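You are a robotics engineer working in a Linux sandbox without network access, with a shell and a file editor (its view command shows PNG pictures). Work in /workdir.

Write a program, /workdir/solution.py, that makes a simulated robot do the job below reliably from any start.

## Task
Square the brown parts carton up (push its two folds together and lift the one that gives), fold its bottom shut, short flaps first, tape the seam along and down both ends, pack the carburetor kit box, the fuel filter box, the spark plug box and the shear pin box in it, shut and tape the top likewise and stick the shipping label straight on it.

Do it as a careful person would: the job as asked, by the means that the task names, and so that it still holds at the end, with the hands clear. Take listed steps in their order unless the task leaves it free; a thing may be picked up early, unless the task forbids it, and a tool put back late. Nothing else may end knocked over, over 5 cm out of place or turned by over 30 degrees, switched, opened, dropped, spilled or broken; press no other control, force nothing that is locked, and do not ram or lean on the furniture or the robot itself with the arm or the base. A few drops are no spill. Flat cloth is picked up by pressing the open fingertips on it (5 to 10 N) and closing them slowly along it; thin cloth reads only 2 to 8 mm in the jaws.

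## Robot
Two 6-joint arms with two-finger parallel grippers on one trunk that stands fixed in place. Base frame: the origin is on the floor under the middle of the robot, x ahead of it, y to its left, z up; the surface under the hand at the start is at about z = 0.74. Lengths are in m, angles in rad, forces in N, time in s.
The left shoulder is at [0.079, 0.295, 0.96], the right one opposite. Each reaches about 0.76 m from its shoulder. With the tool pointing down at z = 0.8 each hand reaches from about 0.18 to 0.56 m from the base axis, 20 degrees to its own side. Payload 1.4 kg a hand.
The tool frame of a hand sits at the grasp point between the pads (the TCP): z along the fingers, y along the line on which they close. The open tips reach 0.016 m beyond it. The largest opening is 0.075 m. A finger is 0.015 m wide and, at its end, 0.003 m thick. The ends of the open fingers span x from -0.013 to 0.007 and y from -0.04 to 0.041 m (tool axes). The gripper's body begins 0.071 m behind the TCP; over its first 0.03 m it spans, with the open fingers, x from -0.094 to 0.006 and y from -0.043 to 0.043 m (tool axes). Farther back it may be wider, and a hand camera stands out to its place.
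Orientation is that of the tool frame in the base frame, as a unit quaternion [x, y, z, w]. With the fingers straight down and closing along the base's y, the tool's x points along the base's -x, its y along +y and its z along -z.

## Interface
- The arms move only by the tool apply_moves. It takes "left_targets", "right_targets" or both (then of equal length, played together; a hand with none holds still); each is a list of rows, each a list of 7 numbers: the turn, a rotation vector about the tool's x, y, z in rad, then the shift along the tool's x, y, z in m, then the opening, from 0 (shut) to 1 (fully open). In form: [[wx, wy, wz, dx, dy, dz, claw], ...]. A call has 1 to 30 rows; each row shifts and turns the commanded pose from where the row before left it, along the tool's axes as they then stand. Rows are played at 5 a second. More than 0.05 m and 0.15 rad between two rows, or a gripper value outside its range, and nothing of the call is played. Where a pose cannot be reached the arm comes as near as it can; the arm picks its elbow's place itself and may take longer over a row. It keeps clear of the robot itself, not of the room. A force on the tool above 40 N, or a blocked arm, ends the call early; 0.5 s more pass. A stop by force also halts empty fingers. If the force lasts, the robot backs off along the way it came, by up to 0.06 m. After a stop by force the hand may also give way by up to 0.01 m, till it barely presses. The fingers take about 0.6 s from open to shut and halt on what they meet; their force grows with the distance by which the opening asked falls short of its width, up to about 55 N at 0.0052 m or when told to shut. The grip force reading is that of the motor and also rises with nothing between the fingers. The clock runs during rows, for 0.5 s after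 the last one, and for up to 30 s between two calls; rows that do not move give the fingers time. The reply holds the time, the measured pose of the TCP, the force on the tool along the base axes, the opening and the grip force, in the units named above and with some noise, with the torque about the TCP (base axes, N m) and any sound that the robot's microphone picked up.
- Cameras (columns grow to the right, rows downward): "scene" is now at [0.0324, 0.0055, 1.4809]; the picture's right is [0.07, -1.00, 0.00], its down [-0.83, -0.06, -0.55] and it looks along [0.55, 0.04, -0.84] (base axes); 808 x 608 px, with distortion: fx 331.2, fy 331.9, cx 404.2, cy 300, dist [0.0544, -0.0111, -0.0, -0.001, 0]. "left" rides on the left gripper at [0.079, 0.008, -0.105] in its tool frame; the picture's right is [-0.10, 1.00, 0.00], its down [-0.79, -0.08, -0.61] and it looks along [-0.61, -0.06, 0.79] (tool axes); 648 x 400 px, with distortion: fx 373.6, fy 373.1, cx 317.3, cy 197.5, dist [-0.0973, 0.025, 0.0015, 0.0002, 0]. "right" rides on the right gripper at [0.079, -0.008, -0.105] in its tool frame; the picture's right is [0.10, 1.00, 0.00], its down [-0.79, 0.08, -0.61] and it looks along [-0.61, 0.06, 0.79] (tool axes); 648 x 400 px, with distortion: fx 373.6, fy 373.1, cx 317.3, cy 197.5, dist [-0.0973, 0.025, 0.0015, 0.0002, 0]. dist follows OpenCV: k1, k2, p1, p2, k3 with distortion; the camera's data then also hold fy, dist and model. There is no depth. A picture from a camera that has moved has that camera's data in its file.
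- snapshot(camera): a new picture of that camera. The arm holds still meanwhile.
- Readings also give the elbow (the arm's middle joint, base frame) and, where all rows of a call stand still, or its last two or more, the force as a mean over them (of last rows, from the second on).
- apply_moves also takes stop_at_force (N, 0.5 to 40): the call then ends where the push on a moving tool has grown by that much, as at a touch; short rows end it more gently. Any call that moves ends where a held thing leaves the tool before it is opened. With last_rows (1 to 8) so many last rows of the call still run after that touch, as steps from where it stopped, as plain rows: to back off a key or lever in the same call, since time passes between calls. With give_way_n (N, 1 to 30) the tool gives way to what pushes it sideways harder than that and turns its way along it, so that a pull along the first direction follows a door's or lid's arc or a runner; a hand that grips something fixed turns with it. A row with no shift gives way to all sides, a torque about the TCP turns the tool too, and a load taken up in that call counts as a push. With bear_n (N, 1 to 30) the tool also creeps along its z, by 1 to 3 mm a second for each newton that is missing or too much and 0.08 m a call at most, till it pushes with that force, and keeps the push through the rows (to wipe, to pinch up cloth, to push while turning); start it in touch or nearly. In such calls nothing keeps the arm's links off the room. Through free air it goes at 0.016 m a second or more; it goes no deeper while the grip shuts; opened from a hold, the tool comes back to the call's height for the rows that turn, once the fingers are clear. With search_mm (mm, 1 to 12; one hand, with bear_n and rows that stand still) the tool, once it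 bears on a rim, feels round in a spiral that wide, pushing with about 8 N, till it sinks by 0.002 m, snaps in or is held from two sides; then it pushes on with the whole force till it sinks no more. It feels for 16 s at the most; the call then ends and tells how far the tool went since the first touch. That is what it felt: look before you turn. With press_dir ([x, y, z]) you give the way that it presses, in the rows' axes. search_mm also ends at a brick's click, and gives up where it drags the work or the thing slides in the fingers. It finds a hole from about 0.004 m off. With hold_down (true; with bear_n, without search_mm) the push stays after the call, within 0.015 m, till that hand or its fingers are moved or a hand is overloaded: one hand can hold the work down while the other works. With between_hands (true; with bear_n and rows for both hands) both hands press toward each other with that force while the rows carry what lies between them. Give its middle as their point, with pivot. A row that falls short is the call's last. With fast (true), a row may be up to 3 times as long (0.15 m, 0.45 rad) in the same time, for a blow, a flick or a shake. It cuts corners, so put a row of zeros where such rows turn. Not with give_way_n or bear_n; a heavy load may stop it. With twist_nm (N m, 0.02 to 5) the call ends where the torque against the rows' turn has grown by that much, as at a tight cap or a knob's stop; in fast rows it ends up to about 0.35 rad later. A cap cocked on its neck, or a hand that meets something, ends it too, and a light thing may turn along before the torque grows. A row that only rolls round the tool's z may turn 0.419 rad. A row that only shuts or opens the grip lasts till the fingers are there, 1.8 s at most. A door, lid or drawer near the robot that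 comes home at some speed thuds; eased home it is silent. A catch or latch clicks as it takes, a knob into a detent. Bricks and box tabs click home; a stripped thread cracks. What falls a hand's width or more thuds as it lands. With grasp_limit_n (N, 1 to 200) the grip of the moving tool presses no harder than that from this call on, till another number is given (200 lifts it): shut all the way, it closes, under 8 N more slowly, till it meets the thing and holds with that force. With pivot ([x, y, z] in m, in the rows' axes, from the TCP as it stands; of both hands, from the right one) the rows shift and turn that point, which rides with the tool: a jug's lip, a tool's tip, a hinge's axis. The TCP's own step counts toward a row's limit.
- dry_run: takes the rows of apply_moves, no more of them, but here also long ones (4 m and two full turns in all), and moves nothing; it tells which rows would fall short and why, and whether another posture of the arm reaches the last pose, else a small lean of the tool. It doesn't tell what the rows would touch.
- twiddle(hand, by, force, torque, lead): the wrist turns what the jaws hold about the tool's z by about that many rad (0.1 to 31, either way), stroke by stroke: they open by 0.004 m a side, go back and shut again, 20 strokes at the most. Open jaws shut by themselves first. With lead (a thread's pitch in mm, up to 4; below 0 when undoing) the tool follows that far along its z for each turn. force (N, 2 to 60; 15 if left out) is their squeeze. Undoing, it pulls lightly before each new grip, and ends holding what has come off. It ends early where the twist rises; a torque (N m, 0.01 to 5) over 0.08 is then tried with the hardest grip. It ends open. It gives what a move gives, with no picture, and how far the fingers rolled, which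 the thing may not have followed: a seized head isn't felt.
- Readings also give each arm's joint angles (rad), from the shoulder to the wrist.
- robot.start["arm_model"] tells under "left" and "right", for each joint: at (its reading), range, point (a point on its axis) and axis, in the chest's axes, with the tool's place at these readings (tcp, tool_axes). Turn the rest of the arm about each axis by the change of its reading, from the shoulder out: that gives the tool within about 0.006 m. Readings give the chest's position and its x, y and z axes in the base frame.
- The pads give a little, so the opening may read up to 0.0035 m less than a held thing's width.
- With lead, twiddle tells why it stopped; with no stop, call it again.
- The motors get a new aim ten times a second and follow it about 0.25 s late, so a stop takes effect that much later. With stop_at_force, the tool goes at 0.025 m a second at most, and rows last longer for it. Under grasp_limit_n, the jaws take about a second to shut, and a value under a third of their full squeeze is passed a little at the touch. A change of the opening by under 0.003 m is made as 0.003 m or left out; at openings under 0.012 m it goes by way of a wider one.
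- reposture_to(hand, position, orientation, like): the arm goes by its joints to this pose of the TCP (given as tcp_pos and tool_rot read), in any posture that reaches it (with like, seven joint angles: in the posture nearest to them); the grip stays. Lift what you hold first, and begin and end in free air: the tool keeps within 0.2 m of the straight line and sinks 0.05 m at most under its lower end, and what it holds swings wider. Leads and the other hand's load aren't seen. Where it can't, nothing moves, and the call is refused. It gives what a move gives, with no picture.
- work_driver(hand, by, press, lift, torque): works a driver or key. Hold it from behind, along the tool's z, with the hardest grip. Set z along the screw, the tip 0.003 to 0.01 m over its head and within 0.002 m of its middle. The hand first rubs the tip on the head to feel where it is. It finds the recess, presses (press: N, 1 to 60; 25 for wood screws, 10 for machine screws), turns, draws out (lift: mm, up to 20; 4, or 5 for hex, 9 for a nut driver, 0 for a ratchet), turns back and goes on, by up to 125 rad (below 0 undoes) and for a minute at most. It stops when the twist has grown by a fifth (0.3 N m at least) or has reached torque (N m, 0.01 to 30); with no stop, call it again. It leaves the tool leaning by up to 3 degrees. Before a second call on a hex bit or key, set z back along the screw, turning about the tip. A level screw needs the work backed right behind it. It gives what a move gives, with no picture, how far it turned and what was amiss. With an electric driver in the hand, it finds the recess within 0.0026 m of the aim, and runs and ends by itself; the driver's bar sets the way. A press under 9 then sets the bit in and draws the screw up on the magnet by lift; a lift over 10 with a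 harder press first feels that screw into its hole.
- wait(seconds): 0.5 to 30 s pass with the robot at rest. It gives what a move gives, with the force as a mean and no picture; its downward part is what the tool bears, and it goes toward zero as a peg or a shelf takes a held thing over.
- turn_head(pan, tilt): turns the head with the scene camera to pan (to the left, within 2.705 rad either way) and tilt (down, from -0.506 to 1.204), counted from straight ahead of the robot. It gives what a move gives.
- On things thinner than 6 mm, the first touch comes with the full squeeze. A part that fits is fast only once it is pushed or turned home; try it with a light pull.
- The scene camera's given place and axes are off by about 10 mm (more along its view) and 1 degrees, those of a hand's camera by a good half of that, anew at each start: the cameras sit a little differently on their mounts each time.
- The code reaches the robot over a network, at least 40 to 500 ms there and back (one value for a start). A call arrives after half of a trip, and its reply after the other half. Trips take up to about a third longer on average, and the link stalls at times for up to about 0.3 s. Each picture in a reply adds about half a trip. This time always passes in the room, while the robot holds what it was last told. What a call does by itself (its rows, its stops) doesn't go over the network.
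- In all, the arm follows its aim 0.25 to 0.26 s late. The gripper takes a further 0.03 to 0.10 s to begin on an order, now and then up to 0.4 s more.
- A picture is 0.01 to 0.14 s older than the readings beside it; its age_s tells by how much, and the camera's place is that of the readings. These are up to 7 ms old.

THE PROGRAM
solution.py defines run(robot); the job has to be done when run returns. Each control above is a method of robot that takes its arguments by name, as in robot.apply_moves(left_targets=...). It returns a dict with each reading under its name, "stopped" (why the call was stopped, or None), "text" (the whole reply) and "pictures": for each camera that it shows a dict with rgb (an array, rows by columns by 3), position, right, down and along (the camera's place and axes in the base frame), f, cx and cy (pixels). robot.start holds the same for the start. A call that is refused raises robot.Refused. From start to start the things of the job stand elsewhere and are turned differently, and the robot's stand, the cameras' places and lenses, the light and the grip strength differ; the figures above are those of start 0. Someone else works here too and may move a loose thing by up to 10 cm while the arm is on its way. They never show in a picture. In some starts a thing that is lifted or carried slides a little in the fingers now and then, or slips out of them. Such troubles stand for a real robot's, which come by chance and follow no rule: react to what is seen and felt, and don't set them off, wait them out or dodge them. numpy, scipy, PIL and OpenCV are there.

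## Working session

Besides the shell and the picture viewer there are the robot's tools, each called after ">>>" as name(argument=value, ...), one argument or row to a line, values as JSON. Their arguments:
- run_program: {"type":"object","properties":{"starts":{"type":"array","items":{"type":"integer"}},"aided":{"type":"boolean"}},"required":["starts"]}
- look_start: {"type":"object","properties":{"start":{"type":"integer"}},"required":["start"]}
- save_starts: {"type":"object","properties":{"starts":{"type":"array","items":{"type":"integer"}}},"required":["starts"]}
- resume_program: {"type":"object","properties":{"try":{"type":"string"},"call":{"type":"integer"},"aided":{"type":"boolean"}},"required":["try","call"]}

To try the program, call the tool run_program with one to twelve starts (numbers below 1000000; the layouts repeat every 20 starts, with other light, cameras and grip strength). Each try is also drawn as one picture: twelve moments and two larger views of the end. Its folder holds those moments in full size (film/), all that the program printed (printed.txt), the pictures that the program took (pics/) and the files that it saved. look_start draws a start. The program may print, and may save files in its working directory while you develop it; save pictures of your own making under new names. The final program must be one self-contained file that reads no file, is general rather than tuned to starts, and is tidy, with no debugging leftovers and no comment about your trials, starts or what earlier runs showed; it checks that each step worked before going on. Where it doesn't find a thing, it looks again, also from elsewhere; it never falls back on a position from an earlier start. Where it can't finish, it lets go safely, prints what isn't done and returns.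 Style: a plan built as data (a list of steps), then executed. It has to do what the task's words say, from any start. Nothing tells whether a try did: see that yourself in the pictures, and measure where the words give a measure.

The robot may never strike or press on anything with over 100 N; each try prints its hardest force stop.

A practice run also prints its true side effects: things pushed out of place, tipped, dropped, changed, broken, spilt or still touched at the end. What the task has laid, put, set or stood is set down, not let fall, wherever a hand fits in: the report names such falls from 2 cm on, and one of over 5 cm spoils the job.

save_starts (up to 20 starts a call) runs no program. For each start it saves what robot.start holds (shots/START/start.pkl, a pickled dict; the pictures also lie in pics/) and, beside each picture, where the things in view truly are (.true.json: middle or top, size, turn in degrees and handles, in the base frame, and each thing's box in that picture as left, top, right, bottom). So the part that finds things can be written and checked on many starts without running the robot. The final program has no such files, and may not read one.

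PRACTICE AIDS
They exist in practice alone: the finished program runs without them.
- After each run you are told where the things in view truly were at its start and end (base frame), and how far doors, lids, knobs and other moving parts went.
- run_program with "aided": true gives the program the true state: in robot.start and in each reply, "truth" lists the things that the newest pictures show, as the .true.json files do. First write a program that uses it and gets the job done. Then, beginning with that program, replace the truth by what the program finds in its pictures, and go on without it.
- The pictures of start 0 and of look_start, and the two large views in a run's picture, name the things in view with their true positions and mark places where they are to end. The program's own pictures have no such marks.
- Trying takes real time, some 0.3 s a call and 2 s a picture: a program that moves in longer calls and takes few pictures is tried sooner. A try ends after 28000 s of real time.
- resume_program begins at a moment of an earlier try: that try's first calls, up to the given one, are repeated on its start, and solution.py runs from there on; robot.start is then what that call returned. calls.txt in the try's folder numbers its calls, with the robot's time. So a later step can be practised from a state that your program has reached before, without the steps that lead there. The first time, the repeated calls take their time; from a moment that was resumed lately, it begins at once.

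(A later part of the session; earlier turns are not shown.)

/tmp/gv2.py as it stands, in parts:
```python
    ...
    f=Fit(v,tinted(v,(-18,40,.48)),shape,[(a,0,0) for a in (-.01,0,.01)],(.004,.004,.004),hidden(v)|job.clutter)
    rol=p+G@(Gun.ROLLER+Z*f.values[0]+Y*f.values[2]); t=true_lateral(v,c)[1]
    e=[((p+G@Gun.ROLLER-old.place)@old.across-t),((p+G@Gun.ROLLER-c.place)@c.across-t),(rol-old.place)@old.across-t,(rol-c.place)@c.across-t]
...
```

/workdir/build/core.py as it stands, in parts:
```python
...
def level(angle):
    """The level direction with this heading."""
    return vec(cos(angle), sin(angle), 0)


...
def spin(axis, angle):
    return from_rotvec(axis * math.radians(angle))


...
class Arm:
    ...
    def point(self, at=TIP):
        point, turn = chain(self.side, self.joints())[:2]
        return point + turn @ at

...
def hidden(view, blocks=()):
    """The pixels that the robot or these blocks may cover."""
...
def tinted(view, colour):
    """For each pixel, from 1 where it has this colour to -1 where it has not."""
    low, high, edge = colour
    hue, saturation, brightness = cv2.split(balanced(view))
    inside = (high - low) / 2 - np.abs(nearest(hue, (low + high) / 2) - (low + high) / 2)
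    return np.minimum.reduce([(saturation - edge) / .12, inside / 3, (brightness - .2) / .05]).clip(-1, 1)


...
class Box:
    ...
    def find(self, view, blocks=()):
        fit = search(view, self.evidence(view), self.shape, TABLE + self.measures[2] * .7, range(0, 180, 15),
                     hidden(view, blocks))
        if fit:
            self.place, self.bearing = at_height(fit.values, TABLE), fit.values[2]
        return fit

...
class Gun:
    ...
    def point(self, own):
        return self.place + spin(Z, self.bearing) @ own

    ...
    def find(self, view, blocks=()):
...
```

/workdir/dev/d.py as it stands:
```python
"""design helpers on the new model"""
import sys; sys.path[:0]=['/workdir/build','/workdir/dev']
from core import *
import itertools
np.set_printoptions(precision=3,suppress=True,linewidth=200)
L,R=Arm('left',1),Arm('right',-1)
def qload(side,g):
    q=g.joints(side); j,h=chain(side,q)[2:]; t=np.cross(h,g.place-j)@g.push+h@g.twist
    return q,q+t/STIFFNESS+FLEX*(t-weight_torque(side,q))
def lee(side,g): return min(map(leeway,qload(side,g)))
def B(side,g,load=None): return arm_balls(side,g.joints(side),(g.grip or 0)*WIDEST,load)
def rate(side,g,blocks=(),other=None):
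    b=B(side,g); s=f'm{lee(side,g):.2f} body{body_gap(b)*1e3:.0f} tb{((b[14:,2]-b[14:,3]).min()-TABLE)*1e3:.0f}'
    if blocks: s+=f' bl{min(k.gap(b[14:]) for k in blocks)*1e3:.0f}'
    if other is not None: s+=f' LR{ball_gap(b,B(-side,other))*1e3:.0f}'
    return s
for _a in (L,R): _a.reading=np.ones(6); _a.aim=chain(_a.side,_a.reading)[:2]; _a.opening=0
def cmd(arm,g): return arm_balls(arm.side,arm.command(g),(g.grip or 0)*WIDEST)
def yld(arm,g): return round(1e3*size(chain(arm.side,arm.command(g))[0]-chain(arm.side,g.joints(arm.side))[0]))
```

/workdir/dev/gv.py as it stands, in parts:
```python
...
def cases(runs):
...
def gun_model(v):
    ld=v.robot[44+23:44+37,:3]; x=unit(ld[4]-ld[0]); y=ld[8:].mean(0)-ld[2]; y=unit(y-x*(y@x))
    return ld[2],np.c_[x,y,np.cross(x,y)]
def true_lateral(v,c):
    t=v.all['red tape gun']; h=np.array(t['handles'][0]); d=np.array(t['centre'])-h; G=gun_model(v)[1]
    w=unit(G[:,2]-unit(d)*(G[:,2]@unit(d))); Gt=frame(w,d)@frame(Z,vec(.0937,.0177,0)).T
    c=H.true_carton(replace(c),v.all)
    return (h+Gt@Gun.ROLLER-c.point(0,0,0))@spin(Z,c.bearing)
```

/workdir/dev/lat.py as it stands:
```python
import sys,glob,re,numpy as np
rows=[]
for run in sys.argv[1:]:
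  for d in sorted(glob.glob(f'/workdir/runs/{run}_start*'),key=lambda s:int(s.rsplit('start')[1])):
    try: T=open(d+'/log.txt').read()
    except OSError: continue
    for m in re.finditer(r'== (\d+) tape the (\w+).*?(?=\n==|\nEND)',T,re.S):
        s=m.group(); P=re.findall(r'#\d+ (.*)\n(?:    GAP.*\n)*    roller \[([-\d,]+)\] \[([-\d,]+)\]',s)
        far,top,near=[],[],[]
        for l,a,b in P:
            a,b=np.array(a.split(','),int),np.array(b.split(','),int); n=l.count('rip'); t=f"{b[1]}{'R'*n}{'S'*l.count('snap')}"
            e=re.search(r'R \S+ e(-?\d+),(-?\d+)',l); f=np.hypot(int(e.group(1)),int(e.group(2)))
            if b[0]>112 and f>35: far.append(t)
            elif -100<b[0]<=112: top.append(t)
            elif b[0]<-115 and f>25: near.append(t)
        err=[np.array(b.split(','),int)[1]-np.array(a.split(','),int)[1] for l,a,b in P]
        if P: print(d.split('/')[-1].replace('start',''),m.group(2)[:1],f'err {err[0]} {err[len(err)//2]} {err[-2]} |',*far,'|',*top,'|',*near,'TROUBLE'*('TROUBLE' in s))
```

```bash
cd /workdir; cat src/50_things.py
```

```text
# ---------------------------------------------------------------------------------------------
# The things, and how to find them
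# ---------------------------------------------------------------------------------------------

# Colours after balancing on the grey table: least and greatest hue, and the saturation at an edge.
BROWN = (22, 40, .22)
ORANGE = (20, 40, .56)
RED = (-18, 14, .33)
GUN_COLOURS = (-18, 40, .52)


def balanced(view):
    """Hue, saturation and brightness, such that the table is grey and of brightness 1."""
    if not hasattr(view, 'hsv'):
        spots = np.array([(x, y, TABLE) for x in np.arange(.25, .62, .01) for y in np.arange(-.6, .5, .01)])
        u, v = view.pixels(spots).round().astype(int).T
        seen = (u >= 0) & (u < view.rgb.shape[1]) & (v >= 0) & (v < view.rgb.shape[0])
        colours = view.rgb[v[seen], u[seen]][~hidden(view)[v[seen], u[seen]]] + 1.
        colours = colours[np.ptp(colours, axis=1) < .3 * colours.max(1)]
        grey = np.median(colours, axis=0) if len(colours) > 20 else vec(115, 115, 115)
        view.hsv = cv2.cvtColor(((view.rgb + 1.) / grey).astype(np.float32), cv2.COLOR_RGB2HSV)
    return view.hsv


def outline(view, points):
    return cv2.convexHull(view.pixels(points).astype(np.float32))[:, 0]


def hidden(view, blocks=()):
    """The pixels that the robot or these blocks may cover."""
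    mask = np.zeros(view.rgb.shape[:2], np.uint8)
    depths = (view.robot[:, :3] - view.place) @ view.axes[:, 2]
    for pixel, radius, depth in zip(view.pixels(view.robot[:, :3]), view.robot[:, 3], depths):
        if depth > .03:
            slant = math.hypot(1, size(view.slopes(pixel)) / 2)
            cv2.circle(mask, pixel.astype(int).tolist(), int((radius + .003) * slant / depth * view.focus[0] + 2), 1, -1)
    for block in [*blocks, *([] if view.side else [BASE_PLATE])]:
        cv2.fillConvexPoly(mask, outline(view, block.corners()).round().astype(np.int32), 1)
    return mask > 0


def tinted(view, colour):
    """For each pixel, from 1 where it has this colour to -1 where it has not."""
    low, high, edge = colour
    hue, saturation, brightness = cv2.split(balanced(view))
    inside = (high - low) / 2 - np.abs(nearest(hue, (low + high) / 2) - (low + high) / 2)
    return np.minimum.reduce([(saturation - edge) / .12, inside / 3, (brightness - .2) / .05]).clip(-1, 1)


def without_lettering(view, evidence):
    return cv2.morphologyEx(evidence, cv2.MORPH_CLOSE, np.ones((21, 21) if view.side else (7, 7)))


def patches(evidence, least=25):
    """The pixels of each connected patch, largest first."""
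    mask = cv2.morphologyEx((evidence > 0).astype(np.uint8), cv2.MORPH_CLOSE, np.ones((3, 3), np.uint8))
    _, labels, stats, _ = cv2.connectedComponentsWithStats(mask)
    order = [n for n in np.argsort(-stats[:, cv2.CC_STAT_AREA]) if n and stats[n, cv2.CC_STAT_AREA] >= least]
    return [np.argwhere(labels == n)[:, ::-1] for n in order[:12]]


def within_reach(point):
    return -.05 < point[0] < .8 and abs(point[1]) < .75


class Fit:
    """Lays the outline of a shape over the evidence in a picture.

    A shape is a function from numbers to solids, each given by its corners. `cover` tells how well
    the pixels within the outline agree, `spill` how much of its border is of the same colour, and
    `seen` how much of it is in view.
    """

    def __init__(self, view, evidence, shape, starts, steps, unknown):
        self.view, self.shape = view, shape
        pixels = view.pixels(np.concatenate([solid for start in starts for solid in shape(start)]))
        pad = 8 + .15 * np.ptp(pixels, axis=0).max()
        self.corner = np.floor(pixels.min(0) - pad).clip(-500, 1000)
        self.extent = np.ceil(pixels.max(0) + pad - self.corner).clip(1, 900).astype(int)
        self.zoom = float(np.clip(300 / self.extent.max(), .5, 4))
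        self.known, self.evidence = self.cut(~unknown), self.cut(np.where(unknown, 0, evidence))
        self.values = self.refine(np.array(max(starts, key=self.score), float), steps)
        inside = self.draw(self.values) > 127
        border = (cv2.dilate(inside.astype(np.uint8), np.ones((17, 17), np.uint8)) > 0) & ~cv2.dilate(
            inside.astype(np.uint8), np.ones((7, 7), np.uint8)).astype(bool)
        self.seen = self.known[inside].sum() / max(1, inside.sum())
        self.cover = (self.evidence[inside] > 0).sum() / max(1, self.known[inside].sum())
        self.spill = (self.evidence[border] > 0).sum() / max(1, self.known[border].sum())
        self.quality = self.cover - self.spill if self.seen > .3 else 0

    def cut(self, picture):
        return cv2.warpAffine(picture.astype(np.float32), np.c_[np.eye(2), -self.corner] * self.zoom,
                              (self.extent * self.zoom).astype(int).tolist())

    def polygon(self, solid):
        return (((outline(self.view, solid) - self.corner) * self.zoom).clip(-5000, 5000) * 16).astype(np.int32)

    def draw(self, values):
        mask = np.zeros(self.evidence.shape, np.uint8)
        for solid in self.shape(values):
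            cv2.fillConvexPoly(mask, self.polygon(solid), 255, cv2.LINE_AA, 4)
        return mask

    def score(self, values):
        return float(np.vdot(self.draw(values).astype(np.float32), self.evidence)) / 255

    def refine(self, values, steps):
        for scale in (1, .3):
            simplex = values + np.r_[[np.zeros(len(steps))], np.diag(steps) * scale]
            values = minimize(lambda tried: -self.score(tried), values, method='Nelder-Mead', options=dict(
                initial_simplex=simplex, maxfev=50 * len(steps), xatol=1, fatol=.3)).x
        return values


class CartonFit(Fit):
    """A fit of faces that are each of even brightness; later faces cover earlier ones.

    The numbers are x, y, bearing, shear and the flaps' angles. The last five leave their
    expected values only for good evidence.
    """

    def __init__(self, view, evidence, shape, starts, steps, unknown):
        self.expected, self.shade = starts[0][3:], None
        super().__init__(view, evidence, shape, starts, steps, unknown)

    def score(self, values):
        if self.shade is None:
            self.shade = self.cut(np.log(balanced(self.view)[..., 2] + .3))
        faces = np.zeros(self.evidence.shape, np.uint8)
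        for n, face in enumerate(self.shape(values), 1):
            cv2.fillConvexPoly(faces, self.polygon(face), n, cv2.LINE_8, 4)
        counted = (faces > 0) & (self.known > .9)
        labels, shade = faces[counted], self.shade[counted]
        means = np.bincount(labels, shade) / np.bincount(labels).clip(1)
        uneven = np.minimum(np.abs(shade - means[labels]) * 1.5, .6).sum()
        surprise = 25 * np.log1p(((values[3:] - self.expected) / 8) ** 2).sum() + 10 * abs(values[3])
        return float(self.evidence[counted].sum() - uneven - surprise * self.zoom ** 2)

    def refine(self, values, steps):
        values = np.r_[super().refine(values, steps)[:4], values[4:]]
        for k in range(4, len(values)):
            values = max((np.r_[values[:k], angle, values[k + 1:]] for angle in range(-40, 100, 8)), key=self.score)
        return super().refine(values, steps)


def thickest(patch):
    """The pixel that lies deepest inside a patch."""
    corner = patch.min(0) - 1
    mask = np.zeros(np.ptp(patch, axis=0) + 3, np.uint8)
    mask[tuple((patch - corner).T)] = 1
    return corner + np.unravel_index(cv2.distanceTransform(mask, cv2.DIST_L2, 5).argmax(), mask.shape)


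def search(view, evidence, shape, height, bearings, unknown, centre=lambda patch: patch.mean(0), least=.65):
    """Fit a shape of x, y and bearing to each patch that may be it; returns the best fit or None."""
    fits = []
    for patch in patches(np.where(unknown, 0, evidence)):
        middle = view.on_level(centre(patch), height)[0]
        starts = [vec(*middle[:2], bearing) for bearing in bearings]
        expected = cv2.contourArea(outline(view, np.concatenate(shape(starts[0]))))
        if within_reach(middle) and .12 < len(patch) / max(expected, 1) < 2.5:
            fits.append(Fit(view, evidence, shape, starts, (.008, .008, 8), unknown))
    best = max(fits, key=lambda fit: fit.quality * min(1, fit.seen + .3), default=None)
    return best if best and best.quality > least else None


@dataclass(eq=False)
class Box:
    name: str
    measures: tuple
    colour: tuple
    place: np.ndarray = None
    bearing: float = 0.
    packed: bool = False

    def block(self, values=None):
        x, y, bearing = (*self.place[:2], self.bearing) if values is None else values
        return upright((x, y), bearing, *self.measures)

    def shape(self, values):
        return [self.block(values).corners()]

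    def evidence(self, view):
        return without_lettering(view, tinted(view, self.colour))

    def find(self, view, blocks=()):
        fit = search(view, self.evidence(view), self.shape, TABLE + self.measures[2] * .7, range(0, 180, 15),
                     hidden(view, blocks))
        if fit:
            self.place, self.bearing = at_height(fit.values, TABLE), fit.values[2]
        return fit

    def refine(self, view):
        """Fit it again, near where it is thought to be; a small part of it in view will do."""
        fit = Fit(view, self.evidence(view), self.shape, [(*self.place[:2], self.bearing)], (.008, .008, 5), hidden(view))
        self.place, self.bearing = at_height(fit.values, TABLE), fit.values[2]
        return fit if fit.seen > .1 and fit.cover - fit.spill > .6 else None


@dataclass(eq=False)
class Gun:
    """The tape gun. Its own axes: x from the handle's middle to the roller, z up as it lies."""
    place: np.ndarray = None
    bearing: float = 0.
    name = 'tape gun'
    HEIGHT = TABLE + .029
    ROLL = vec(.1244, .024, 0)
    ROLLER = vec(.231, -.032, 0)
    BALANCE, WEIGHT = vec(.11, .01, 0), 4.5
    SOLIDS = (Block(NOTHING, np.eye(3), vec(.06, .011, .015)).corners(),
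              ROLL + [level(angle) * .054 + Z * z for angle in range(0, 360, 20) for z in (-.025, .025)])

    def point(self, own):
        return self.place + spin(Z, self.bearing) @ own

    @property
    def middle(self):
        return self.point(self.ROLL)

    def block(self):
        return upright(self.point(vec(.093, .017, 0)), self.bearing, .307, .125, .06)

    def find(self, view, blocks=()):
        def shape(values):
            return [at_height(values, self.HEIGHT) + (solid - self.ROLL) @ spin(Z, values[2]).T for solid in self.SOLIDS]

        fit = search(view, tinted(view, GUN_COLOURS), shape, self.HEIGHT, range(0, 360, 4),
                     hidden(view, blocks), thickest, .7)
        if fit:
            self.bearing = nearest(fit.values[2], -50)
            self.place = at_height(fit.values, self.HEIGHT) - spin(Z, self.bearing) @ self.ROLL
        return fit


@dataclass(eq=False)
class Label:
    """The label, lying level. The bearing points away from the end that overhangs its feeder."""
    place: np.ndarray = None
    bearing: float = 0.
    height: float = TABLE + .075
    name = 'shipping label'
    LENGTH, WIDTH = .114, .076

    def block(self, values=None):
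        x, y, bearing = (*self.place[:2], self.bearing) if values is None else values
        return upright((x, y), bearing, self.LENGTH, self.WIDTH, 0, self.height)

    def shape(self, values):
        return [self.block(values).corners()]

    def feeder(self):
        return upright(self.place + level(self.bearing) * .026, self.bearing, .125, .125, .075)

    @staticmethod
    def evidence(view):
        _, saturation, brightness = cv2.split(balanced(view))
        white = np.minimum((brightness - 1.35) / .25, (.25 - saturation) / .05).clip(-1, 1)
        return without_lettering(view, white)

    def find(self, view, blocks=()):
        fit = search(view, self.evidence(view), self.shape, self.height, range(0, 180, 15), hidden(view, blocks))
        if fit:
            self.place = at_height(fit.values, self.height)
            self.bearing = nearest(fit.values[2], heading(self.place) / 2, 180)
        return fit

    def refine(self, view):
        """Fit it again, near where it is thought to be."""
        fit = Fit(view, self.evidence(view), self.shape, [(*self.place[:2], self.bearing)], (.008, .008, 5), hidden(view))
        self.place, self.bearing = at_height(fit.values, self.height), fit.values[2]
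        return fit


@dataclass(eq=False)
class FlatCarton:
    """The folded carton. The bearing points from its bottom flaps to its top flaps."""
    place: np.ndarray = None
    bearing: float = 0.
    name = 'flat carton'

    def block(self, values=None):
        x, y, bearing = (*self.place[:2], self.bearing) if values is None else values
        return upright((x, y), bearing, .256, .361, .009)

    @property
    def middle(self):
        return self.place

    def point(self, ahead, left, up):
        return self.place + spin(Z, self.bearing) @ vec(ahead, left, up)

    def way_to(self, spot):
        return size(spot.place - self.place) + abs(spot.bearing - self.bearing) / 500

    def toward(self, spot, share):
        """Part way to a spot. It turns late, when it is clear of its old neighbours."""
        return FlatCarton(self.place + (spot.place - self.place) * share,
                          self.bearing + (spot.bearing - self.bearing) * share ** 2)

    def find(self, view, blocks=()):
        evidence = np.minimum(tinted(view, BROWN), -tinted(view, GUN_COLOURS))
        fit = search(view, cv2.morphologyEx(evidence, cv2.MORPH_CLOSE, np.ones((5, 5))),
                     lambda values: [self.block(values).corners()], TABLE + .009, range(-90, 90, 6),
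                     hidden(view, blocks))
        if fit:
            self.place, self.bearing = at_height(fit.values, TABLE), nearest(fit.values[2], 0, 180)
        return fit


@dataclass(eq=False)
class Carton:
    """The squared carton. The bearing runs along its seam, away from the robot.

    `flaps` are the angles of the near, far, left and right flap of the end that is being shut:
    0 is in line with the wall, 90 is shut. `quarters` counts the quarter turns from bottom up.
    """
    place: np.ndarray
    bearing: float
    flaps: np.ndarray
    quarters: int = 0
    shear: float = 0.
    name = 'carton'
    LENGTH, WIDTH, HEIGHT, FLAP, BOARD = .21, .15, .106, .075, .0037

    @property
    def along(self):
        return level(self.bearing)

    @property
    def across(self):
        return level(self.bearing + 90)

    @property
    def middle(self):
        return at_height(self.place, TABLE + (.129, .109, .0567)[self.quarters])

    def point(self, along, across, up):
        """A point, counted from the middle of the shut upper face."""
        return self.middle + self.along * along + self.across * across + Z * (self.HEIGHT / 2 + self.BOARD + up)

    def block(self):
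        if self.quarters == 1:
            return upright(self.place - self.along * .036, self.bearing, .19, .165, .22)
        height = self.point(0, 0, self.FLAP * max(0, *map(cos, self.flaps)))[2] - TABLE
        near, far, left, right = (self.FLAP * sin(max(0, -angle)) for angle in self.flaps)
        return upright(self.place + (self.along * (far - near) + self.across * (left - right)) / 2, self.bearing,
                       .22 + near + far, .16 + left + right, height)

    def faces(self, eye):
        """The floor, the walls and the flaps, in the order in which they cover each other."""
        rim = np.array([X * along * (self.LENGTH + self.BOARD) + level(90 + self.shear) * across * (self.WIDTH + self.BOARD)
                        + Z * self.HEIGHT for along, across in ((-1, -1), (-1, 1), (1, 1), (1, -1))]) / 2
        drop, walls, flaps = Z * (.181 if self.quarters == 0 else .109), [], []
        for k, angle in zip((0, 2, 1, 3), self.flaps):
            a, b = rim[k], rim[(k + 1) % 4]
            walls.append([a - drop, b - drop, b, a])
            slot, rise = unit(b - a) * .002, Z * self.BOARD * (sin(angle) / 2 - (k % 2 == 0))
            a, b = a + slot + rise, b - slot + rise
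            reach = (Z * cos(angle) + unit(np.cross(slot, Z)) * sin(angle)) * (self.FLAP + self.BOARD / 2 * sin(angle))
            flaps.append([a, b, b + reach, a + reach])
        axes = spin(Z, self.bearing) @ spin(Y, -90 * (self.quarters == 1))
        floor, walls, flaps = (self.middle + np.array(part) @ axes.T for part in ([rim - drop], walls, flaps))
        return [*floor, *(face for part in (walls, flaps)
                          for face in sorted(part, key=lambda face: -size(face[2:].mean(0) - eye)))]

    def find(self, view, blocks=(), clutter=False):
        def posed(values):
            return replace(self, place=at_height(values, TABLE), bearing=values[2],
                           shear=values[3] * (self.quarters != 1), flaps=values[4:] if len(values) > 4 else self.flaps)

        evidence, unknown = tinted(view, BROWN), hidden(view, blocks) | clutter
        solid = cv2.morphologyEx((evidence > 0).astype(np.uint8), cv2.MORPH_CLOSE, np.ones((5, 5), np.uint8))
        evidence[binary_erosion(binary_fill_holes(solid), iterations=2)] = 1
        places = [view.on_level(patch.mean(0), self.point(0, 0, -.04)[2])[0]
                  for patch in patches(np.where(unknown, 0, evidence), 3000)]
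        places = [self.place] + [place for place in places if size((place - self.place)[:2]) < .16]
        count = 4 if self.quarters == 1 else 8
        starts = [np.r_[place[:2], self.bearing + turn, 0, self.flaps][:count] for place in places for turn in (-15, 0, 15)]
        fit = CartonFit(view, evidence, lambda values: posed(values).faces(view.place), starts,
                        (.008, .008, 5, 5, 10, 10, 10, 10)[:count], unknown)
        vars(self).update(vars(posed(fit.values)))
        return fit

    def shows_tape(self, view, alongs, z):
        """Whether the centre line is more colourful than the card beside it, at each of these places."""
        spots = np.array([at_height(self.place + self.along * along, z) for along in alongs])
        saturation = cv2.blur(balanced(view)[..., 1], (3, 3))
        on, left, right = (saturation[tuple(view.pixels(spots + self.across * aside).round().astype(int).T[::-1])]
                           for aside in (0, .05, -.05))
        note('tape', (on - np.maximum(left, right)) / 10)  #DEV
        return on > np.maximum(left, right) + .15


def find_leaflet(marks):
    """The leaning board with the instructions, as the plane that holds the most marks."""
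    marks = marks[(marks[:, 2] > TABLE + .02) & (marks[:, 2] < TABLE + .3) & (marks[:, 0] < .9)]
    best = []
    for bearing in range(-70, 71):
        axes = spin(Z, bearing) @ spin(Y, 27)
        depths = marks @ axes[:, 0]
        for depth in np.arange(.1, .5, .004) - TABLE * sin(27) + .25:
            on = np.abs(depths - depth) < .005
            if on.sum() > len(best):
                best, found = marks[on], (axes, depth)
    if len(best) < 20:
        return None
    axes, depth = found
    across = np.percentile(best @ axes[:, 1], (3, 97)).mean()
    middle = axes @ vec(depth, across, (TABLE + .133 - depth * axes[2, 0]) / axes[2, 2])
    return Block(middle, axes, vec(.004, .23, .155))


def find_table(view, blocks):
    """Lay the outline of the table top over the edges of the grey that the head sees."""
    step, depth, width = .005, 150, 270
    _, saturation, brightness = cv2.split(balanced(view))
    grey = np.minimum((.25 - saturation) / .1, (.55 - np.abs(np.log(brightness))) / .2).clip(0, 1)
    layers = np.dstack([np.log(view.rgb + 10.), grey]).astype(np.float32)
    layers[hidden(view, blocks) | binary_dilation(view.rgb.max(2) == 0, iterations=3)] = np.nan
    cells = np.arange(-200, 200) * step

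    def best(bearing):
        spots = vec(.55, -.05, TABLE) + cells[:, None, None] * level(bearing) + cells[:, None] * level(bearing + 90)
        pixels = view.pixels(spots).reshape(*spots.shape[:2], 2).astype(np.float32)
        above = cv2.remap(layers, pixels, None, cv2.INTER_LINEAR, borderValue=[np.nan] * 4)
        score = .6 * cv2.blur(np.nan_to_num(above[..., 3] - .5), (width, depth))
        for axis, half, side in ((0, depth // 2, (width, 1)), (1, width // 2, (1, depth))):
            contrast = np.minimum(np.linalg.norm(np.gradient(above[..., :3], axis=axis), axis=2) / .1, 1)
            for way in (-1, 1):
                edge = np.nan_to_num(contrast * np.roll(above[..., 3], 2 * way, axis))
                score += np.roll(cv2.blur(edge, side), -way * half, axis)
        peak = np.unravel_index(score.argmax(), score.shape)
        return score[peak], upright(spots[peak], bearing, depth * step, width * step, 0)

    return max(map(best, np.arange(-60, 61, 1.)), key=lambda pair: pair[0])[1]


def boxes():
    return [Box('carburetor kit box', (.100, .054, .034), (200, 245, .3)),
            Box('fuel filter box', (.085, .042, .042), (90, 150, .24)),
            Box('spark plug box', (.088, .050, .026), (41, 66, .4)),
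            Box('shear pin box', (.070, .045, .030), RED)]
```

```bash
cd /workdir; cat > /tmp/gv3.py <<'EOF'
from gv import *
for name,vs,job in list(cases(['081','090']))[:40:3]:
    v=vs[1]; p,G=gun_model(v); c=job.carton
    t=v.all['red tape gun']
    print(name,len(v.robot),'p',p,'h',np.array(t['handles'][0]),'Gz',G[:,2],'model',(p+G@Gun.ROLLER-c.point(0,0,0))@spin(Z,c.bearing),'true',true_lateral(v,c), 'carton back wall' in v.truth,'carton' in v.truth,'red tape gun' in v.truth)
EOF
dev/py /tmp/gv3.py; python3 dev/lat.py 090
```

```text
081_4.205 102 p [ 0.438 -0.054  1.166] h [ 0.437 -0.048  1.173] Gz [-0.512 -0.859  0.013] model [ 0.055 -0.003  0.007] true [0.052 0.001 0.014] True False True
081_8.802 102 p [ 0.46  -0.046  1.093] h [ 0.47  -0.052  1.098] Gz [-0.635 -0.772  0.022] model [ 0.056 -0.006  0.007] true [ 0.067 -0.003  0.012] True True True
081_11.288 102 p [ 0.449 -0.065  1.165] h [ 0.446 -0.059  1.173] Gz [-0.504 -0.863  0.019] model [ 0.062 -0.003  0.006] true [ 0.057 -0.001  0.014] True True True
081_13.577 102 p [ 0.449 -0.049  1.096] h [ 0.443 -0.058  1.099] Gz [-0.497 -0.868 -0.007] model [ 0.071 -0.     0.01 ] true [0.069 0.01  0.013] True True True
081_17.337 102 p [ 0.439 -0.008  1.169] h [ 0.437 -0.008  1.173] Gz [-0.368 -0.93   0.011] model [ 0.047 -0.004  0.01 ] true [0.045 0.007 0.014] True False True
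081_18.617 102 p [ 0.43  -0.053  1.09 ] h [ 0.433 -0.049  1.099] Gz [-0.598 -0.801  0.038] model [ 0.048 -0.006  0.003] true [ 0.036 -0.001  0.013] True True True
081_19.309 102 p [ 0.459 -0.054  1.164] h [ 0.459 -0.053  1.173] Gz [-0.473 -0.881  0.018] model [ 0.064 -0.003  0.006] true [0.062 0.002 0.014] True True True
090_16.397 102 p [ 0.497 -0.089  1.161] h [ 0.498 -0.078  1.173] Gz [-0.439 -0.899  0.004] model [ 0.099 -0.006  0.002] true [ 0.078 -0.006  0.014] True True True
090_16 b err -10 -16 -16 | -15 -14 -16 -15 -19 | | TROUBLE
090_16 b err -10 -17 -12 | -13R -17 -18 -17 -16 -14 | -6R -9R -13 -15 -16 -15 -15S -13 -16 -19 | -12 -11R -11 -12R -16S TROUBLE
090_16 b err -5 -9 -6 | -10R -13 -13 -11 -10 -10 | -1R -6RR -8R -9R -8R -7R -6R -7RR -7R | -4R -7R -6 -7R -5S 
```

```bash
cd /workdir; sed -i 's/    v=vs\[1\]; p,G=gun_model(v)/    v=vs[1]; p,G=gun_model(v); t=true_lateral(v,c)[1]/; s/; t=true_lateral(v,c)\[1\]$/; t=true_lateral(v,c)[1] if len(v.robot)>100 else t/' /tmp/gv2.py; grep -n "true_lateral" /tmp/gv2.py; time dev/py /tmp/gv2.py
```

```text
8:    v=vs[1]; p,G=gun_model(v); t=true_lateral(v,c)[1] if len(v.robot)>100 else t
12:    rol=p+G@(Gun.ROLLER+Z*f.values[0]+Y*f.values[2]); t=true_lateral(v,c)[1] if len(v.robot)>100 else t
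079_2.285 [-7. -6. -2. -2.] [ -6.   2. -26.] 0.82 0.57 | carton 1.0 0.63 [-1. -0.] -0.4 0.3 0.7
079_2.627 [-6. -6. -1. -0.] [-6. 17. -9.] 0.67 0.52 | carton 0.97 0.58 [-2.  0.] -0.6 0.4 1.0
079_3.358 [ 1. -1.  3.  1.] [ -3.  -6. -13.] 0.82 0.64 | carton 0.98 0.56 [-1.  3.] -0.5 0.4 0.9
079_3.718 [2. 1. 2. 2.] [-1. -5. -3.] 0.8 0.43 | carton 0.98 0.61 [-2.  1.] -0.2 0.0 0.3
079_5.251 [-0. -2.  4.  3.] [ -5. -10. -15.] 0.42 0.47 | carton 0.95 0.62 [-2.  2.] -0.0 0.1 0.1
079_5.652 [-4. -5.  0.  0.] [-5.  2. -2.] 0.45 0.57 | carton 0.96 0.53 [-2.  0.] 0.1 -0.2 -0.4
079_12.253 [-7. -7. -4. -5.] [-2. 10. -1.] 0.74 0.56 | carton 0.96 0.56 [2. 2.] -0.9 -0.3 0.6
079_14.350 [-3. -1.  2.  4.] [-6. -4.  2.] 0.68 0.32 | carton 0.93 0.75 [-2. -4.] 2.2 2.0 -0.1
079_14.402 [ 8.  2. 13.  6.] [-4.  0.  3.] 0.6 0.36 | carton 0.88 0.7 [3. 6.] -0.1 4.8 4.8
079_14.454 [6. 2. 8. 4.] [-2. -0.  2.] 0.54 0.34 | carton 0.9 0.73 [1. 3.] 0.8 4.8 4.1
081_4.205 [-4. -8.  0. -3.] [ -5.  -2. -12.] 0.68 0.7 | carton 0.95 0.58 [-3.  4.] -0.5 0.8 1.4
081_8.291 [-3. -4. -3. -3.] [-1.  8.  9.] 0.49 0.47 | carton 0.96 0.63 [-1.  1.] -0.6 0.5 1.1
081_8.735 [-1. -1.  5.  5.] [-5. -7. 10.] 0.74 0.44 | carton 0.97 0.71 [-2.  1.] -1.1 -0.7 0.5
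081_8.802 [-2. -2. -7. -6.] [  1. -36. -77.] 0.48 0.96 | carton 0.97 0.75 [ 0. -0.] 0.1 0.4 0.3
081_8.869 [ -4.  -4. -13. -12.] [  7. -32. -82.] 0.57 0.93 | carton 0.97 0.75 [ 0. -1.] 0.4 0.8 0.4
081_9.285 [-7. -9. -1. -4.] [-6.  1. -5.] 0.59 0.7 | carton 0.93 0.56 [-1.  3.] -0.3 -0.4 -0.0
081_11.288 [-2. -4. -3. -5.] [ 1.  5. -7.] 0.59 0.6 | carton 0.95 0.57 [0. 2.] -0.4 0.4 0.8
081_11.627 [-2. -3.  3.  3.] [-4. 13. 24.] 0.85 0.45 | carton 0.93 0.45 [-0.  2.] -1.3 -1.0 0.3
081_13.241 [-1. -3. -1. -3.] [ 0.  1. -7.] 0.74 0.64 | carton 0.97 0.63 [-0.  3.] -1.0 1.1 2.1
081_13.577 [-10. -12.   1.  -1.] [-11. -14.  -4.] 0.83 0.52 | carton 0.95 0.57 [-3.  2.] -0.4 0.6 1.0
081_16.266 [ 7.  3.  3. -1.] [5. 2. 2.] 0.79 0.44 | carton 0.92 0.52 [1. 4.] -0.8 -1.2 -0.4
081_17.265 [ 3.  1. -2. -4.] [ 4.  8. -9.] 0.73 0.54 | carton 0.98 0.62 [-0.  3.] -1.3 0.7 2.0
081_17.337 [-11. -13.  -8. -10.] [-4.  4. -5.] 0.66 0.57 | carton 0.98 0.55 [1. 2.] -0.8 0.8 1.6
081_17.407 [ 3. -0.  0. -3.] [ 2.  5. -5.] 0.8 0.61 | carton 0.97 0.53 [1. 3.] -0.1 0.9 1.0
081_18.208 [-5. -6.  3.  2.] [ -8.  -2. -12.] 0.7 0.67 | carton 0.98 0.63 [-1.  1.] -0.4 1.3 1.7
081_18.617 [-5. -6.  3.  3.] [-8. -1. -9.] 0.64 0.56 | carton 0.99 0.61 [-2.  1.] -0.1 0.7 0.8
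081_18.686 [-9. -9. -3. -3.] [ -9. -21. -71.] 0.55 0.99 | carton 0.98 0.7 [-1. -0.] -0.1 1.4 1.5
081_18.754 [-3. -4. -0. -1.] [ -6. -27. -75.] 0.5 0.98 | carton 0.98 0.73 [-1.  1.] -0.3 0.0 0.4
081_19.309 [-5. -7. -1. -2.] [-5.  1. -6.] 0.45 0.71 | carton 0.95 0.6 [-2.  1.] -0.1 1.7 1.7
081_19.674 [-2. -2.  2.  1.] [-3.  6. -0.] 0.66 0.59 | carton 0.95 0.5 [-4.  0.] 0.1 0.7 0.6
082_0.361 [ 2. -1.  5.  1.] [-2. -2. -6.] 0.78 0.68 | carton 0.95 0.55 [-1.  4.] -0.3 0.6 0.9
082_1.322 [ -7. -10.   3.   0.] [-10.   9.  -4.] 0.71 0.57 | carton 0.97 0.58 [-2.  3.] 0.6 1.2 0.6
082_9.372 [-4. -6. -1. -4.] [-2.  2.  2.] 0.7 0.6 | carton 0.92 0.55 [-2.  2.] 0.1 -0.9 -1.1
082_10.431 [-4. -4.  1.  1.] [-5. -4. -6.] 0.68 0.64 | carton 0.98 0.58 [1. 2.] -1.0 -0.0 0.9
082_12.334 [ 0. -1. -3. -4.] [ 3.  2. -8.] 0.86 0.62 | carton 0.95 0.56 [1. 2.] -0.9 0.7 1.5
082_14.329 [ -8. -10.  -1.  -2.] [-8. -5. -8.] 0.86 0.65 | carton 0.95 0.59 [-2.  2.] -0.3 0.1 0.4
085_16.389 [-2. -4. -1. -3.] [-1. -1.  4.] 0.77 0.53 | carton 0.92 0.49 [0. 3.] 0.0 -0.3 -0.3
085_16.475 [-4. -3. -5. -4.] [ 1. -3. -6.] 0.69 0.57 | carton 0.95 0.56 [-1.  0.] -0.8 -1.9 -1.0
086_7.328 [-11.  -7. -10.  -7.] [-0. 17. -2.] 0.76 0.47 | carton 0.96 0.62 [-0. -4.] 0.2 -0.4 -0.5
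086_7.402 [-4. -9.  6. -0.] [-10.   8.   7.] 0.84 0.51 | carton 0.93 0.49 [19.  1.] 2.6 1.7 -0.9
086_16.381 [-1. -5. -1. -5.] [0. 1. 2.] 0.78 0.52 | carton 0.94 0.52 [2. 5.] -1.0 -1.0 0.0
089_7.328 [-9. -7. -7. -6.] [-1. 13. -1.] 0.76 0.46 | carton 0.96 0.61 [-1. -2.] 0.1 0.6 0.5
090_16.327 [ 5.  1.  2. -3.] [3. 3. 3.] 0.78 0.53 | carton 0.91 0.46 [3. 5.] -0.1 -0.5 -0.5
090_16.397 [-0. -3. -1. -4.] [ 1. -1.  2.] 0.9 0.55 | carton 0.93 0.46 [21.  1.] 1.2 -0.2 -1.3
[-2.726 -4.204 -0.213 -1.715] [4.603 3.792 4.597 3.709]
real	0m25.762s
user	0m25.350s
sys	0m0.305s
```

```bash
cd /workdir; cat dev/views.py | head -30; grep -n "look scene\|TROUBLE\|^== 1[01]" runs/090_start16/log.txt | sed -n '/== 10/,$p' | head -24
```

```text
#!/usr/bin/env python3
"""views.py cols scale crop|- files(v*.pkl)... -> pics/a.png"""
import sys,os; sys.path[:0]=['/workdir/dev']
import harness as H, cv2, numpy as np
def sheet(ims,cols,f='/workdir/pics/a.png'):
    h=max(i.shape[0] for i in ims); w=max(i.shape[1] for i in ims); cols=min(cols,len(ims)); W=np.zeros((h*-(-len(ims)//cols),w*cols,3),np.uint8)
    for k,i in enumerate(ims): W[k//cols*h:k//cols*h+i.shape[0],k%cols*w:k%cols*w+i.shape[1]]=i
    cv2.imwrite(f,W[...,::-1])
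def tag(im,t): im=np.ascontiguousarray(im); cv2.rectangle(im,(0,0),(8*len(t),13),(0,0,0),-1); cv2.putText(im,t,(1,10),0,.38,(255,255,0)); return im
if __name__=='__main__':
    cols,sc,crop=int(sys.argv[1]),float(sys.argv[2]),sys.argv[3]; ims=[]
    for f in sys.argv[4:]:
        v=H.load_view(f); im=v.rgb
        if v.side==0 and crop!='-': x0,y0,x1,y1=map(int,crop.split(',')); im=im[y0:y1,x0:x1]; k=sc
        elif crop!='-': x0,y0,x1,y1=map(int,crop.split(',')); k=sc*(x1-x0)/im.shape[1]
        else: k=sc
        ims.append(tag(cv2.resize(im,None,fx=k,fy=k,interpolation=cv2.INTER_AREA if k<1 else cv2.INTER_CUBIC),f.split('/')[-2].replace('start','s')+' '+os.path.basename(f)[1:-4]))
    sheet(ims,cols)
375:== 10 tape the bottom (call 263, t 459)
385:#272 look scene | C[420,-22,869]y153t90 bbf90 fbf90 ftf4 lbf90 lw88 rbf90
408:TROUBLE 10 Trouble('the tape does not take on the far end')
410:#284 look scene | C[420,-23,869]y153t90 bbf90 fbf90 ftf3 lbf90 lw88 rbf90
421:#294 look scene | C[365,94,869]y148t90
423:#295 look scene | C[365,94,869]y148t90
429:#300 look scene | C[320,30,869]y148t90 bbf53 fbf53 lbf89 lw87 rbf89
436:#304 look scene | C[414,-31,887]y153t92 bbf53 fbf53 lbf89 rbf89
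443:#310 look scene | C[420,-30,869]y152t90
445:#311 look scene | C[420,-30,869]y152t90
448:#313 look scene | C[420,-30,869]y152t90 bbf53 lbf89 lw88 rbf89
456:== 10 tape the bottom (call 318, t 570)
466:#327 look scene | C[422,-26,869]y152t90 bbf90 btf-2 fbf90 ftf4 lbf90 lw88 rbf90
495:#342 look scene | C[422,-26,869]y152t90 bbf90 fbf90 ftf3 lbf90 lw88 rbf90
511:#351 look scene | C[422,-28,869]y152t90 bbf90 fbf90 lbf90 lw88 rbf90
545:TROUBLE 10 Trouble('the tape does not run in one piece down the near end')
547:#370 look scene | C[422,-30,869]y153t90 bbf90 fbf90 lbf90 lw88 rbf90
558:#380 look scene | C[422,-30,869]y153t90
560:#381 look scene | C[422,-30,869]y153t90
563:#383 look scene | C[422,-30,869]y153t90 bbf90 lbf90 lw88 rbf90
571:== 10 tape the bottom (call 388, t 697)
581:#397 look scene | C[444,-35,868]y154t90 bbf90 btf-4 fbf90 ftf8 lbf90 rbf90
606:#410 look scene | C[442,-38,869]y154t90 bbf90 fbf90 ftf5 lbf90 lw88 rbf90
622:#419 look scene | C[441,-41,869]y154t90 bbf90 fbf90 ftf3 lbf90 lw88 rbf90
```

```bash
cd /workdir; python3 dev/views.py 3 2 340,130,600,380 runs/090_start16/v272_scene.pkl runs/090_start16/v284_scene.pkl runs/090_start16/v342_scene.pkl; sed -n 375,409p runs/090_start16/log.txt | cut -c1-150
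```

```text
== 10 tape the bottom (call 263, t 459)
#264 L 345,-4,1015 e-1,1,0 o75   | C[418,-26,869]y153t90 bbf53 fbf53 lbf90 lw87 rbf90
#265 L 341,2,928 e27,-26,42 o74   | C[418,-26,869]y153t90 bbf90 btf2 fbf86 lbf90 rbf90
#266 L 339,-1,927 e18,-18,45 o68   | C[416,-28,869]y153t90 bbf90 btf4 fbf88 lbf90 rbf90
#267 L 340,-2,928 e17,-23,45 o63   | C[416,-27,869]y153t90 bbf90 btf3 fbf89 lbf90 rbf90
#268 L 340,-4,927 e18,-26,46 o55   | C[418,-26,869]y153t90 bbf90 btf2 fbf90 lbf90 rbf90
#269 L 340,-5,927 e18,-31,46 o47   | C[418,-24,869]y153t90 bbf90 fbf90 lbf90 rbf90
#270 L 341,-6,927 e19,-34,46 o42   | C[420,-23,869]y153t90 bbf90 fbf90 lbf90 rbf90
#271 L 341,-7,927 e20,-37,47 o35   | C[420,-22,869]y153t90 bbf90 fbf90 lbf90 rbf90
    straddle [-5,-5,2]
#272 look scene | C[420,-22,869]y153t90 bbf90 fbf90 ftf4 lbf90 lw88 rbf90
#273 R 572,-106,1139 e6,0,-48 o22   | C[420,-22,869]y153t90 bbf90 fbf90 ftf4 lbf90 lw88 rbf90
#274 L 341,-7,928 e31,-38,51 o35 R 570,-106,1062 e-4,0,-33 o22   | C[420,-22,869]y153t90 bbf90 fbf90 ftf4 lbf90 lw88 rbf90
    roller [150,1,-35] [152,-9,-31] [-1,-3]
#275 L 341,-7,927 e31,-38,51 o35 R 550,-96,1040 e-2,-1,-42 o22   | C[420,-22,869]y153t90 bbf90 fbf90 ftf4 lbf90 lw88 rbf90
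    roller [124,-2,-56] [129,-13,-54] [1,1]
#276 L 341,-7,927 e31,-38,51 o35 R 544,-90,1044 e1,-2,-41 o22   | C[420,-22,869]y153t90 bbf90 fbf90 ftf4 lbf90 lw88 rbf90
    roller [117,0,-52] [122,-11,-49] [1,2]
#277 L 341,-7,927 e31,-38,51 o35 R 539,-91,1049 e6,-7,-39 o22   | C[420,-22,869]y153t90 bbf90 fbf90 ftf4 lbf90 lw88 rbf90
    roller [118,0,-49] [121,-12,-47] [0,2]
#278 L 341,-7,927 e31,-38,51 o35 R 534,-89,1052 e10,-10,-35 o22   | C[420,-22,869]y153t90 bbf90 fbf90 ftf4 lbf90 lw88 rbf90
    roller [118,0,-46] [120,-12,-44] [0,1]
#279 L 340,-6,927 e5,-19,38 o35 R 545,-93,1058 e43,-28,4 o22   | C[420,-23,869]y153t90 bbf90 fbf90 ftf3 lbf90 lw88 rbf90
    roller [127,1,-40] [120,-15,-40] [-1,-2]
#280 L 340,-6,927 e5,-19,38 o35 R 546,-93,1053 e41,-25,1 o22   | C[420,-23,869]y153t90 bbf90 fbf90 ftf3 lbf90 lw88 rbf90
    roller [121,1,-44] [120,-14,-44] [-2,-2]
#281 L 340,-7,927 e3,-18,37 o35 R 547,-94,1054 e46,-26,2 o22   | C[420,-23,869]y153t90 bbf90 fbf90 ftf3 lbf90 lw88 rbf90
    roller [123,1,-43] [121,-16,-44] [-2,-1]
#282 L 340,-7,927 e1,-17,36 o35 R 547,-94,1055 e49,-27,1 o22   | C[420,-23,869]y153t90 bbf90 fbf90 ftf3 lbf90 lw88 rbf90
    roller [122,1,-42] [120,-15,-44] [-3,0]
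#283 L 340,-6,926 e0,-16,35 o35 R 547,-96,1056 e54,-30,1 o22   | C[420,-23,869]y153t90 bbf90 fbf90 ftf3 lbf90 lw88 rbf90
    roller [121,-2,-41] [120,-19,-42] [-2,2]
  print: Trying to tape the bottom: the tape does not take on the far end.
TROUBLE 10 Trouble('the tape does not take on the far end')
  @ start:1888 < tape:1965 < carry_out:2501
```

View /workdir/pics/a.png

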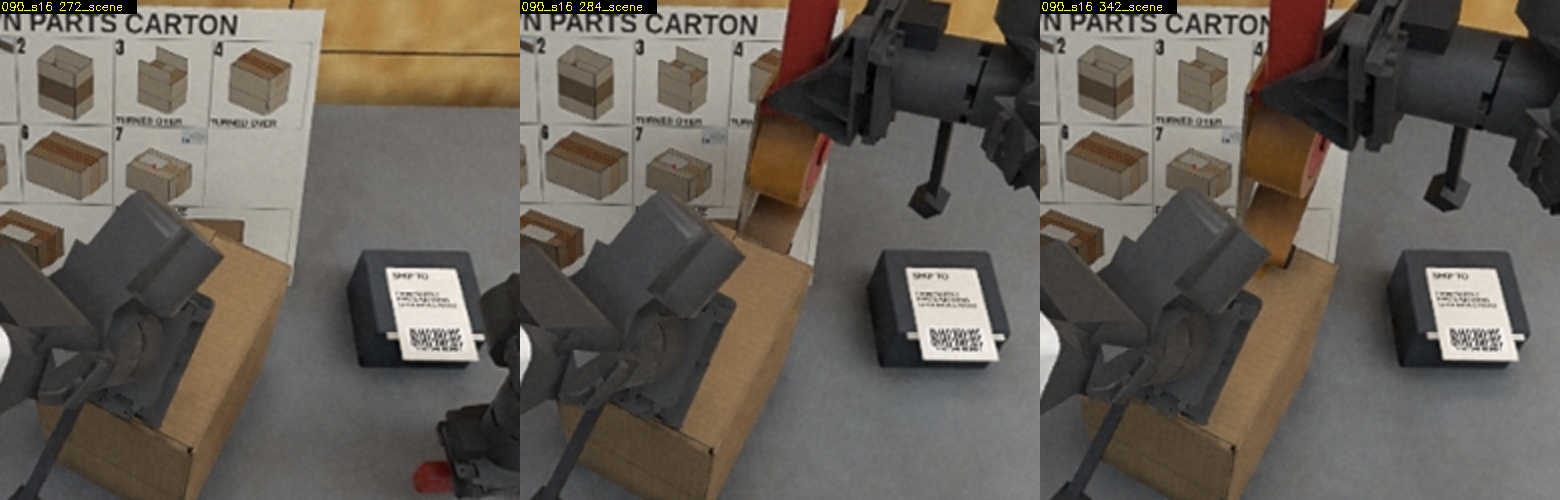

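```bash
cd /workdir; cat > /tmp/gv2.py <<'EOF'
from gv import *
import views as V, time
def disc(c,r,h): return c+np.array([level(a)*r+Z*z for a in range(0,360,20) for z in (-h,h)])
LEAD=np.array([(x,y,z) for x,y in ((.172,.05),(.22,-.038)) for z in (-.024,.024)])
SH={'rl':(Gun.SOLIDS[1],LEAD),'hrl':(*Gun.SOLIDS,LEAD),'hr':Gun.SOLIDS}
A=[];ims=[]
for name,vs,job in cases(['079','081','082','085','086','089','090']):
    c=job.carton; old=replace(c); c.flaps=np.full(4,90.); fit=c.find(vs[0],[],job.clutter)
    v=vs[1]; p,G=gun_model(v); t=true_lateral(v,c)[1]
    v.robot=np.delete(v.robot,np.s_[44+23:44+37],0)
    e=[(p+G@Gun.ROLLER-c.place)@c.across-t]; q=[]
    for k,HELD in SH.items():
        def shape(x): return [p+(s+np.outer(x[0]+x[1]*(s[:,0]-.231)/.18,Z)+Y*np.tanh(x[2]/.012)*.012)@G.T for s in HELD]
        f=Fit(v,tinted(v,(-18,40,.48)),shape,[(a,0,0) for a in (-.01,0,.01)],(.004,.004,.004),hidden(v)|job.clutter)
        rol=p+G@(Gun.ROLLER+Z*f.values[0]); e.append((rol-c.place)@c.across-t); q+=[(f.values*1e3).round(),round(f.quality,2)]
    if len(A)%4==0: print(name,np.round(np.array(e)*1e3),*q)
    A.append(e)
print(np.mean(A,0)*1e3,np.std(A,0)*1e3)
EOF
dev/py /tmp/gv2.py
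```

```text
079_2.285 [-6.  0.  5.  6.] [ -6.   8. -38.] 0.66 [-11.  -1.   3.] 0.55 [-12.  -1.   6.] 0.55
079_5.251 [-2.  3.  5.  2.] [-5.  5. 28.] 0.01 [-7.  3. 48.] 0.34 [-4. -2. -3.] 0.73
079_14.402 [  2.   7.  -4. -14.] [ -5. -27. -28.] 0.66 [ 6. 44.  8.] 0.29 [ 16.  26. -55.] 0.34
081_8.735 [-1.  4. -2. -4.] [ -5. -17.  -1.] 0.71 [ 1. -0. -9.] 0.79 [  3.   1. -14.] 0.67
081_11.288 [-4. 12. 10. -1.] [-16. -15.   1.] 0.38 [-13.  -4.  18.] 0.38 [-3. -2. -6.] 0.39
081_16.266 [ 3. -3. -0.  0.] [  6.   2. -21.] 0.76 [ 4.  2. 11.] 0.45 [3. 1. 7.] 0.4
081_18.208 [-6.  3.  5.  4.] [ -9.  -3. -40.] 0.54 [-11.  -0.   0.] 0.58 [-10.   0.   1.] 0.59
081_19.309 [-7.  1.  3.  0.] [-8.  3. 11.] 0.36 [-9.  0. 30.] 0.4 [-7. -1.  0.] 0.54
082_9.372 [-6. -3. -4. -5.] [ -3.  -5. -11.] 0.66 [-2.  2.  1.] 0.49 [-1.  6. 12.] 0.54
085_16.389 [-4. -3. -3. -3.] [-1. -3.  4.] 0.71 [-2.  0. 21.] 0.5 [-2. -1.  8.] 0.45
086_16.381 [-5. -4. -4. -5.] [-0. -1.  4.] 0.73 [-1.  3. 34.] 0.5 [0. 1. 5.] 0.5
[-4.204 -0.548 -0.812 -2.743] [3.792 3.702 4.285 7.246]
```

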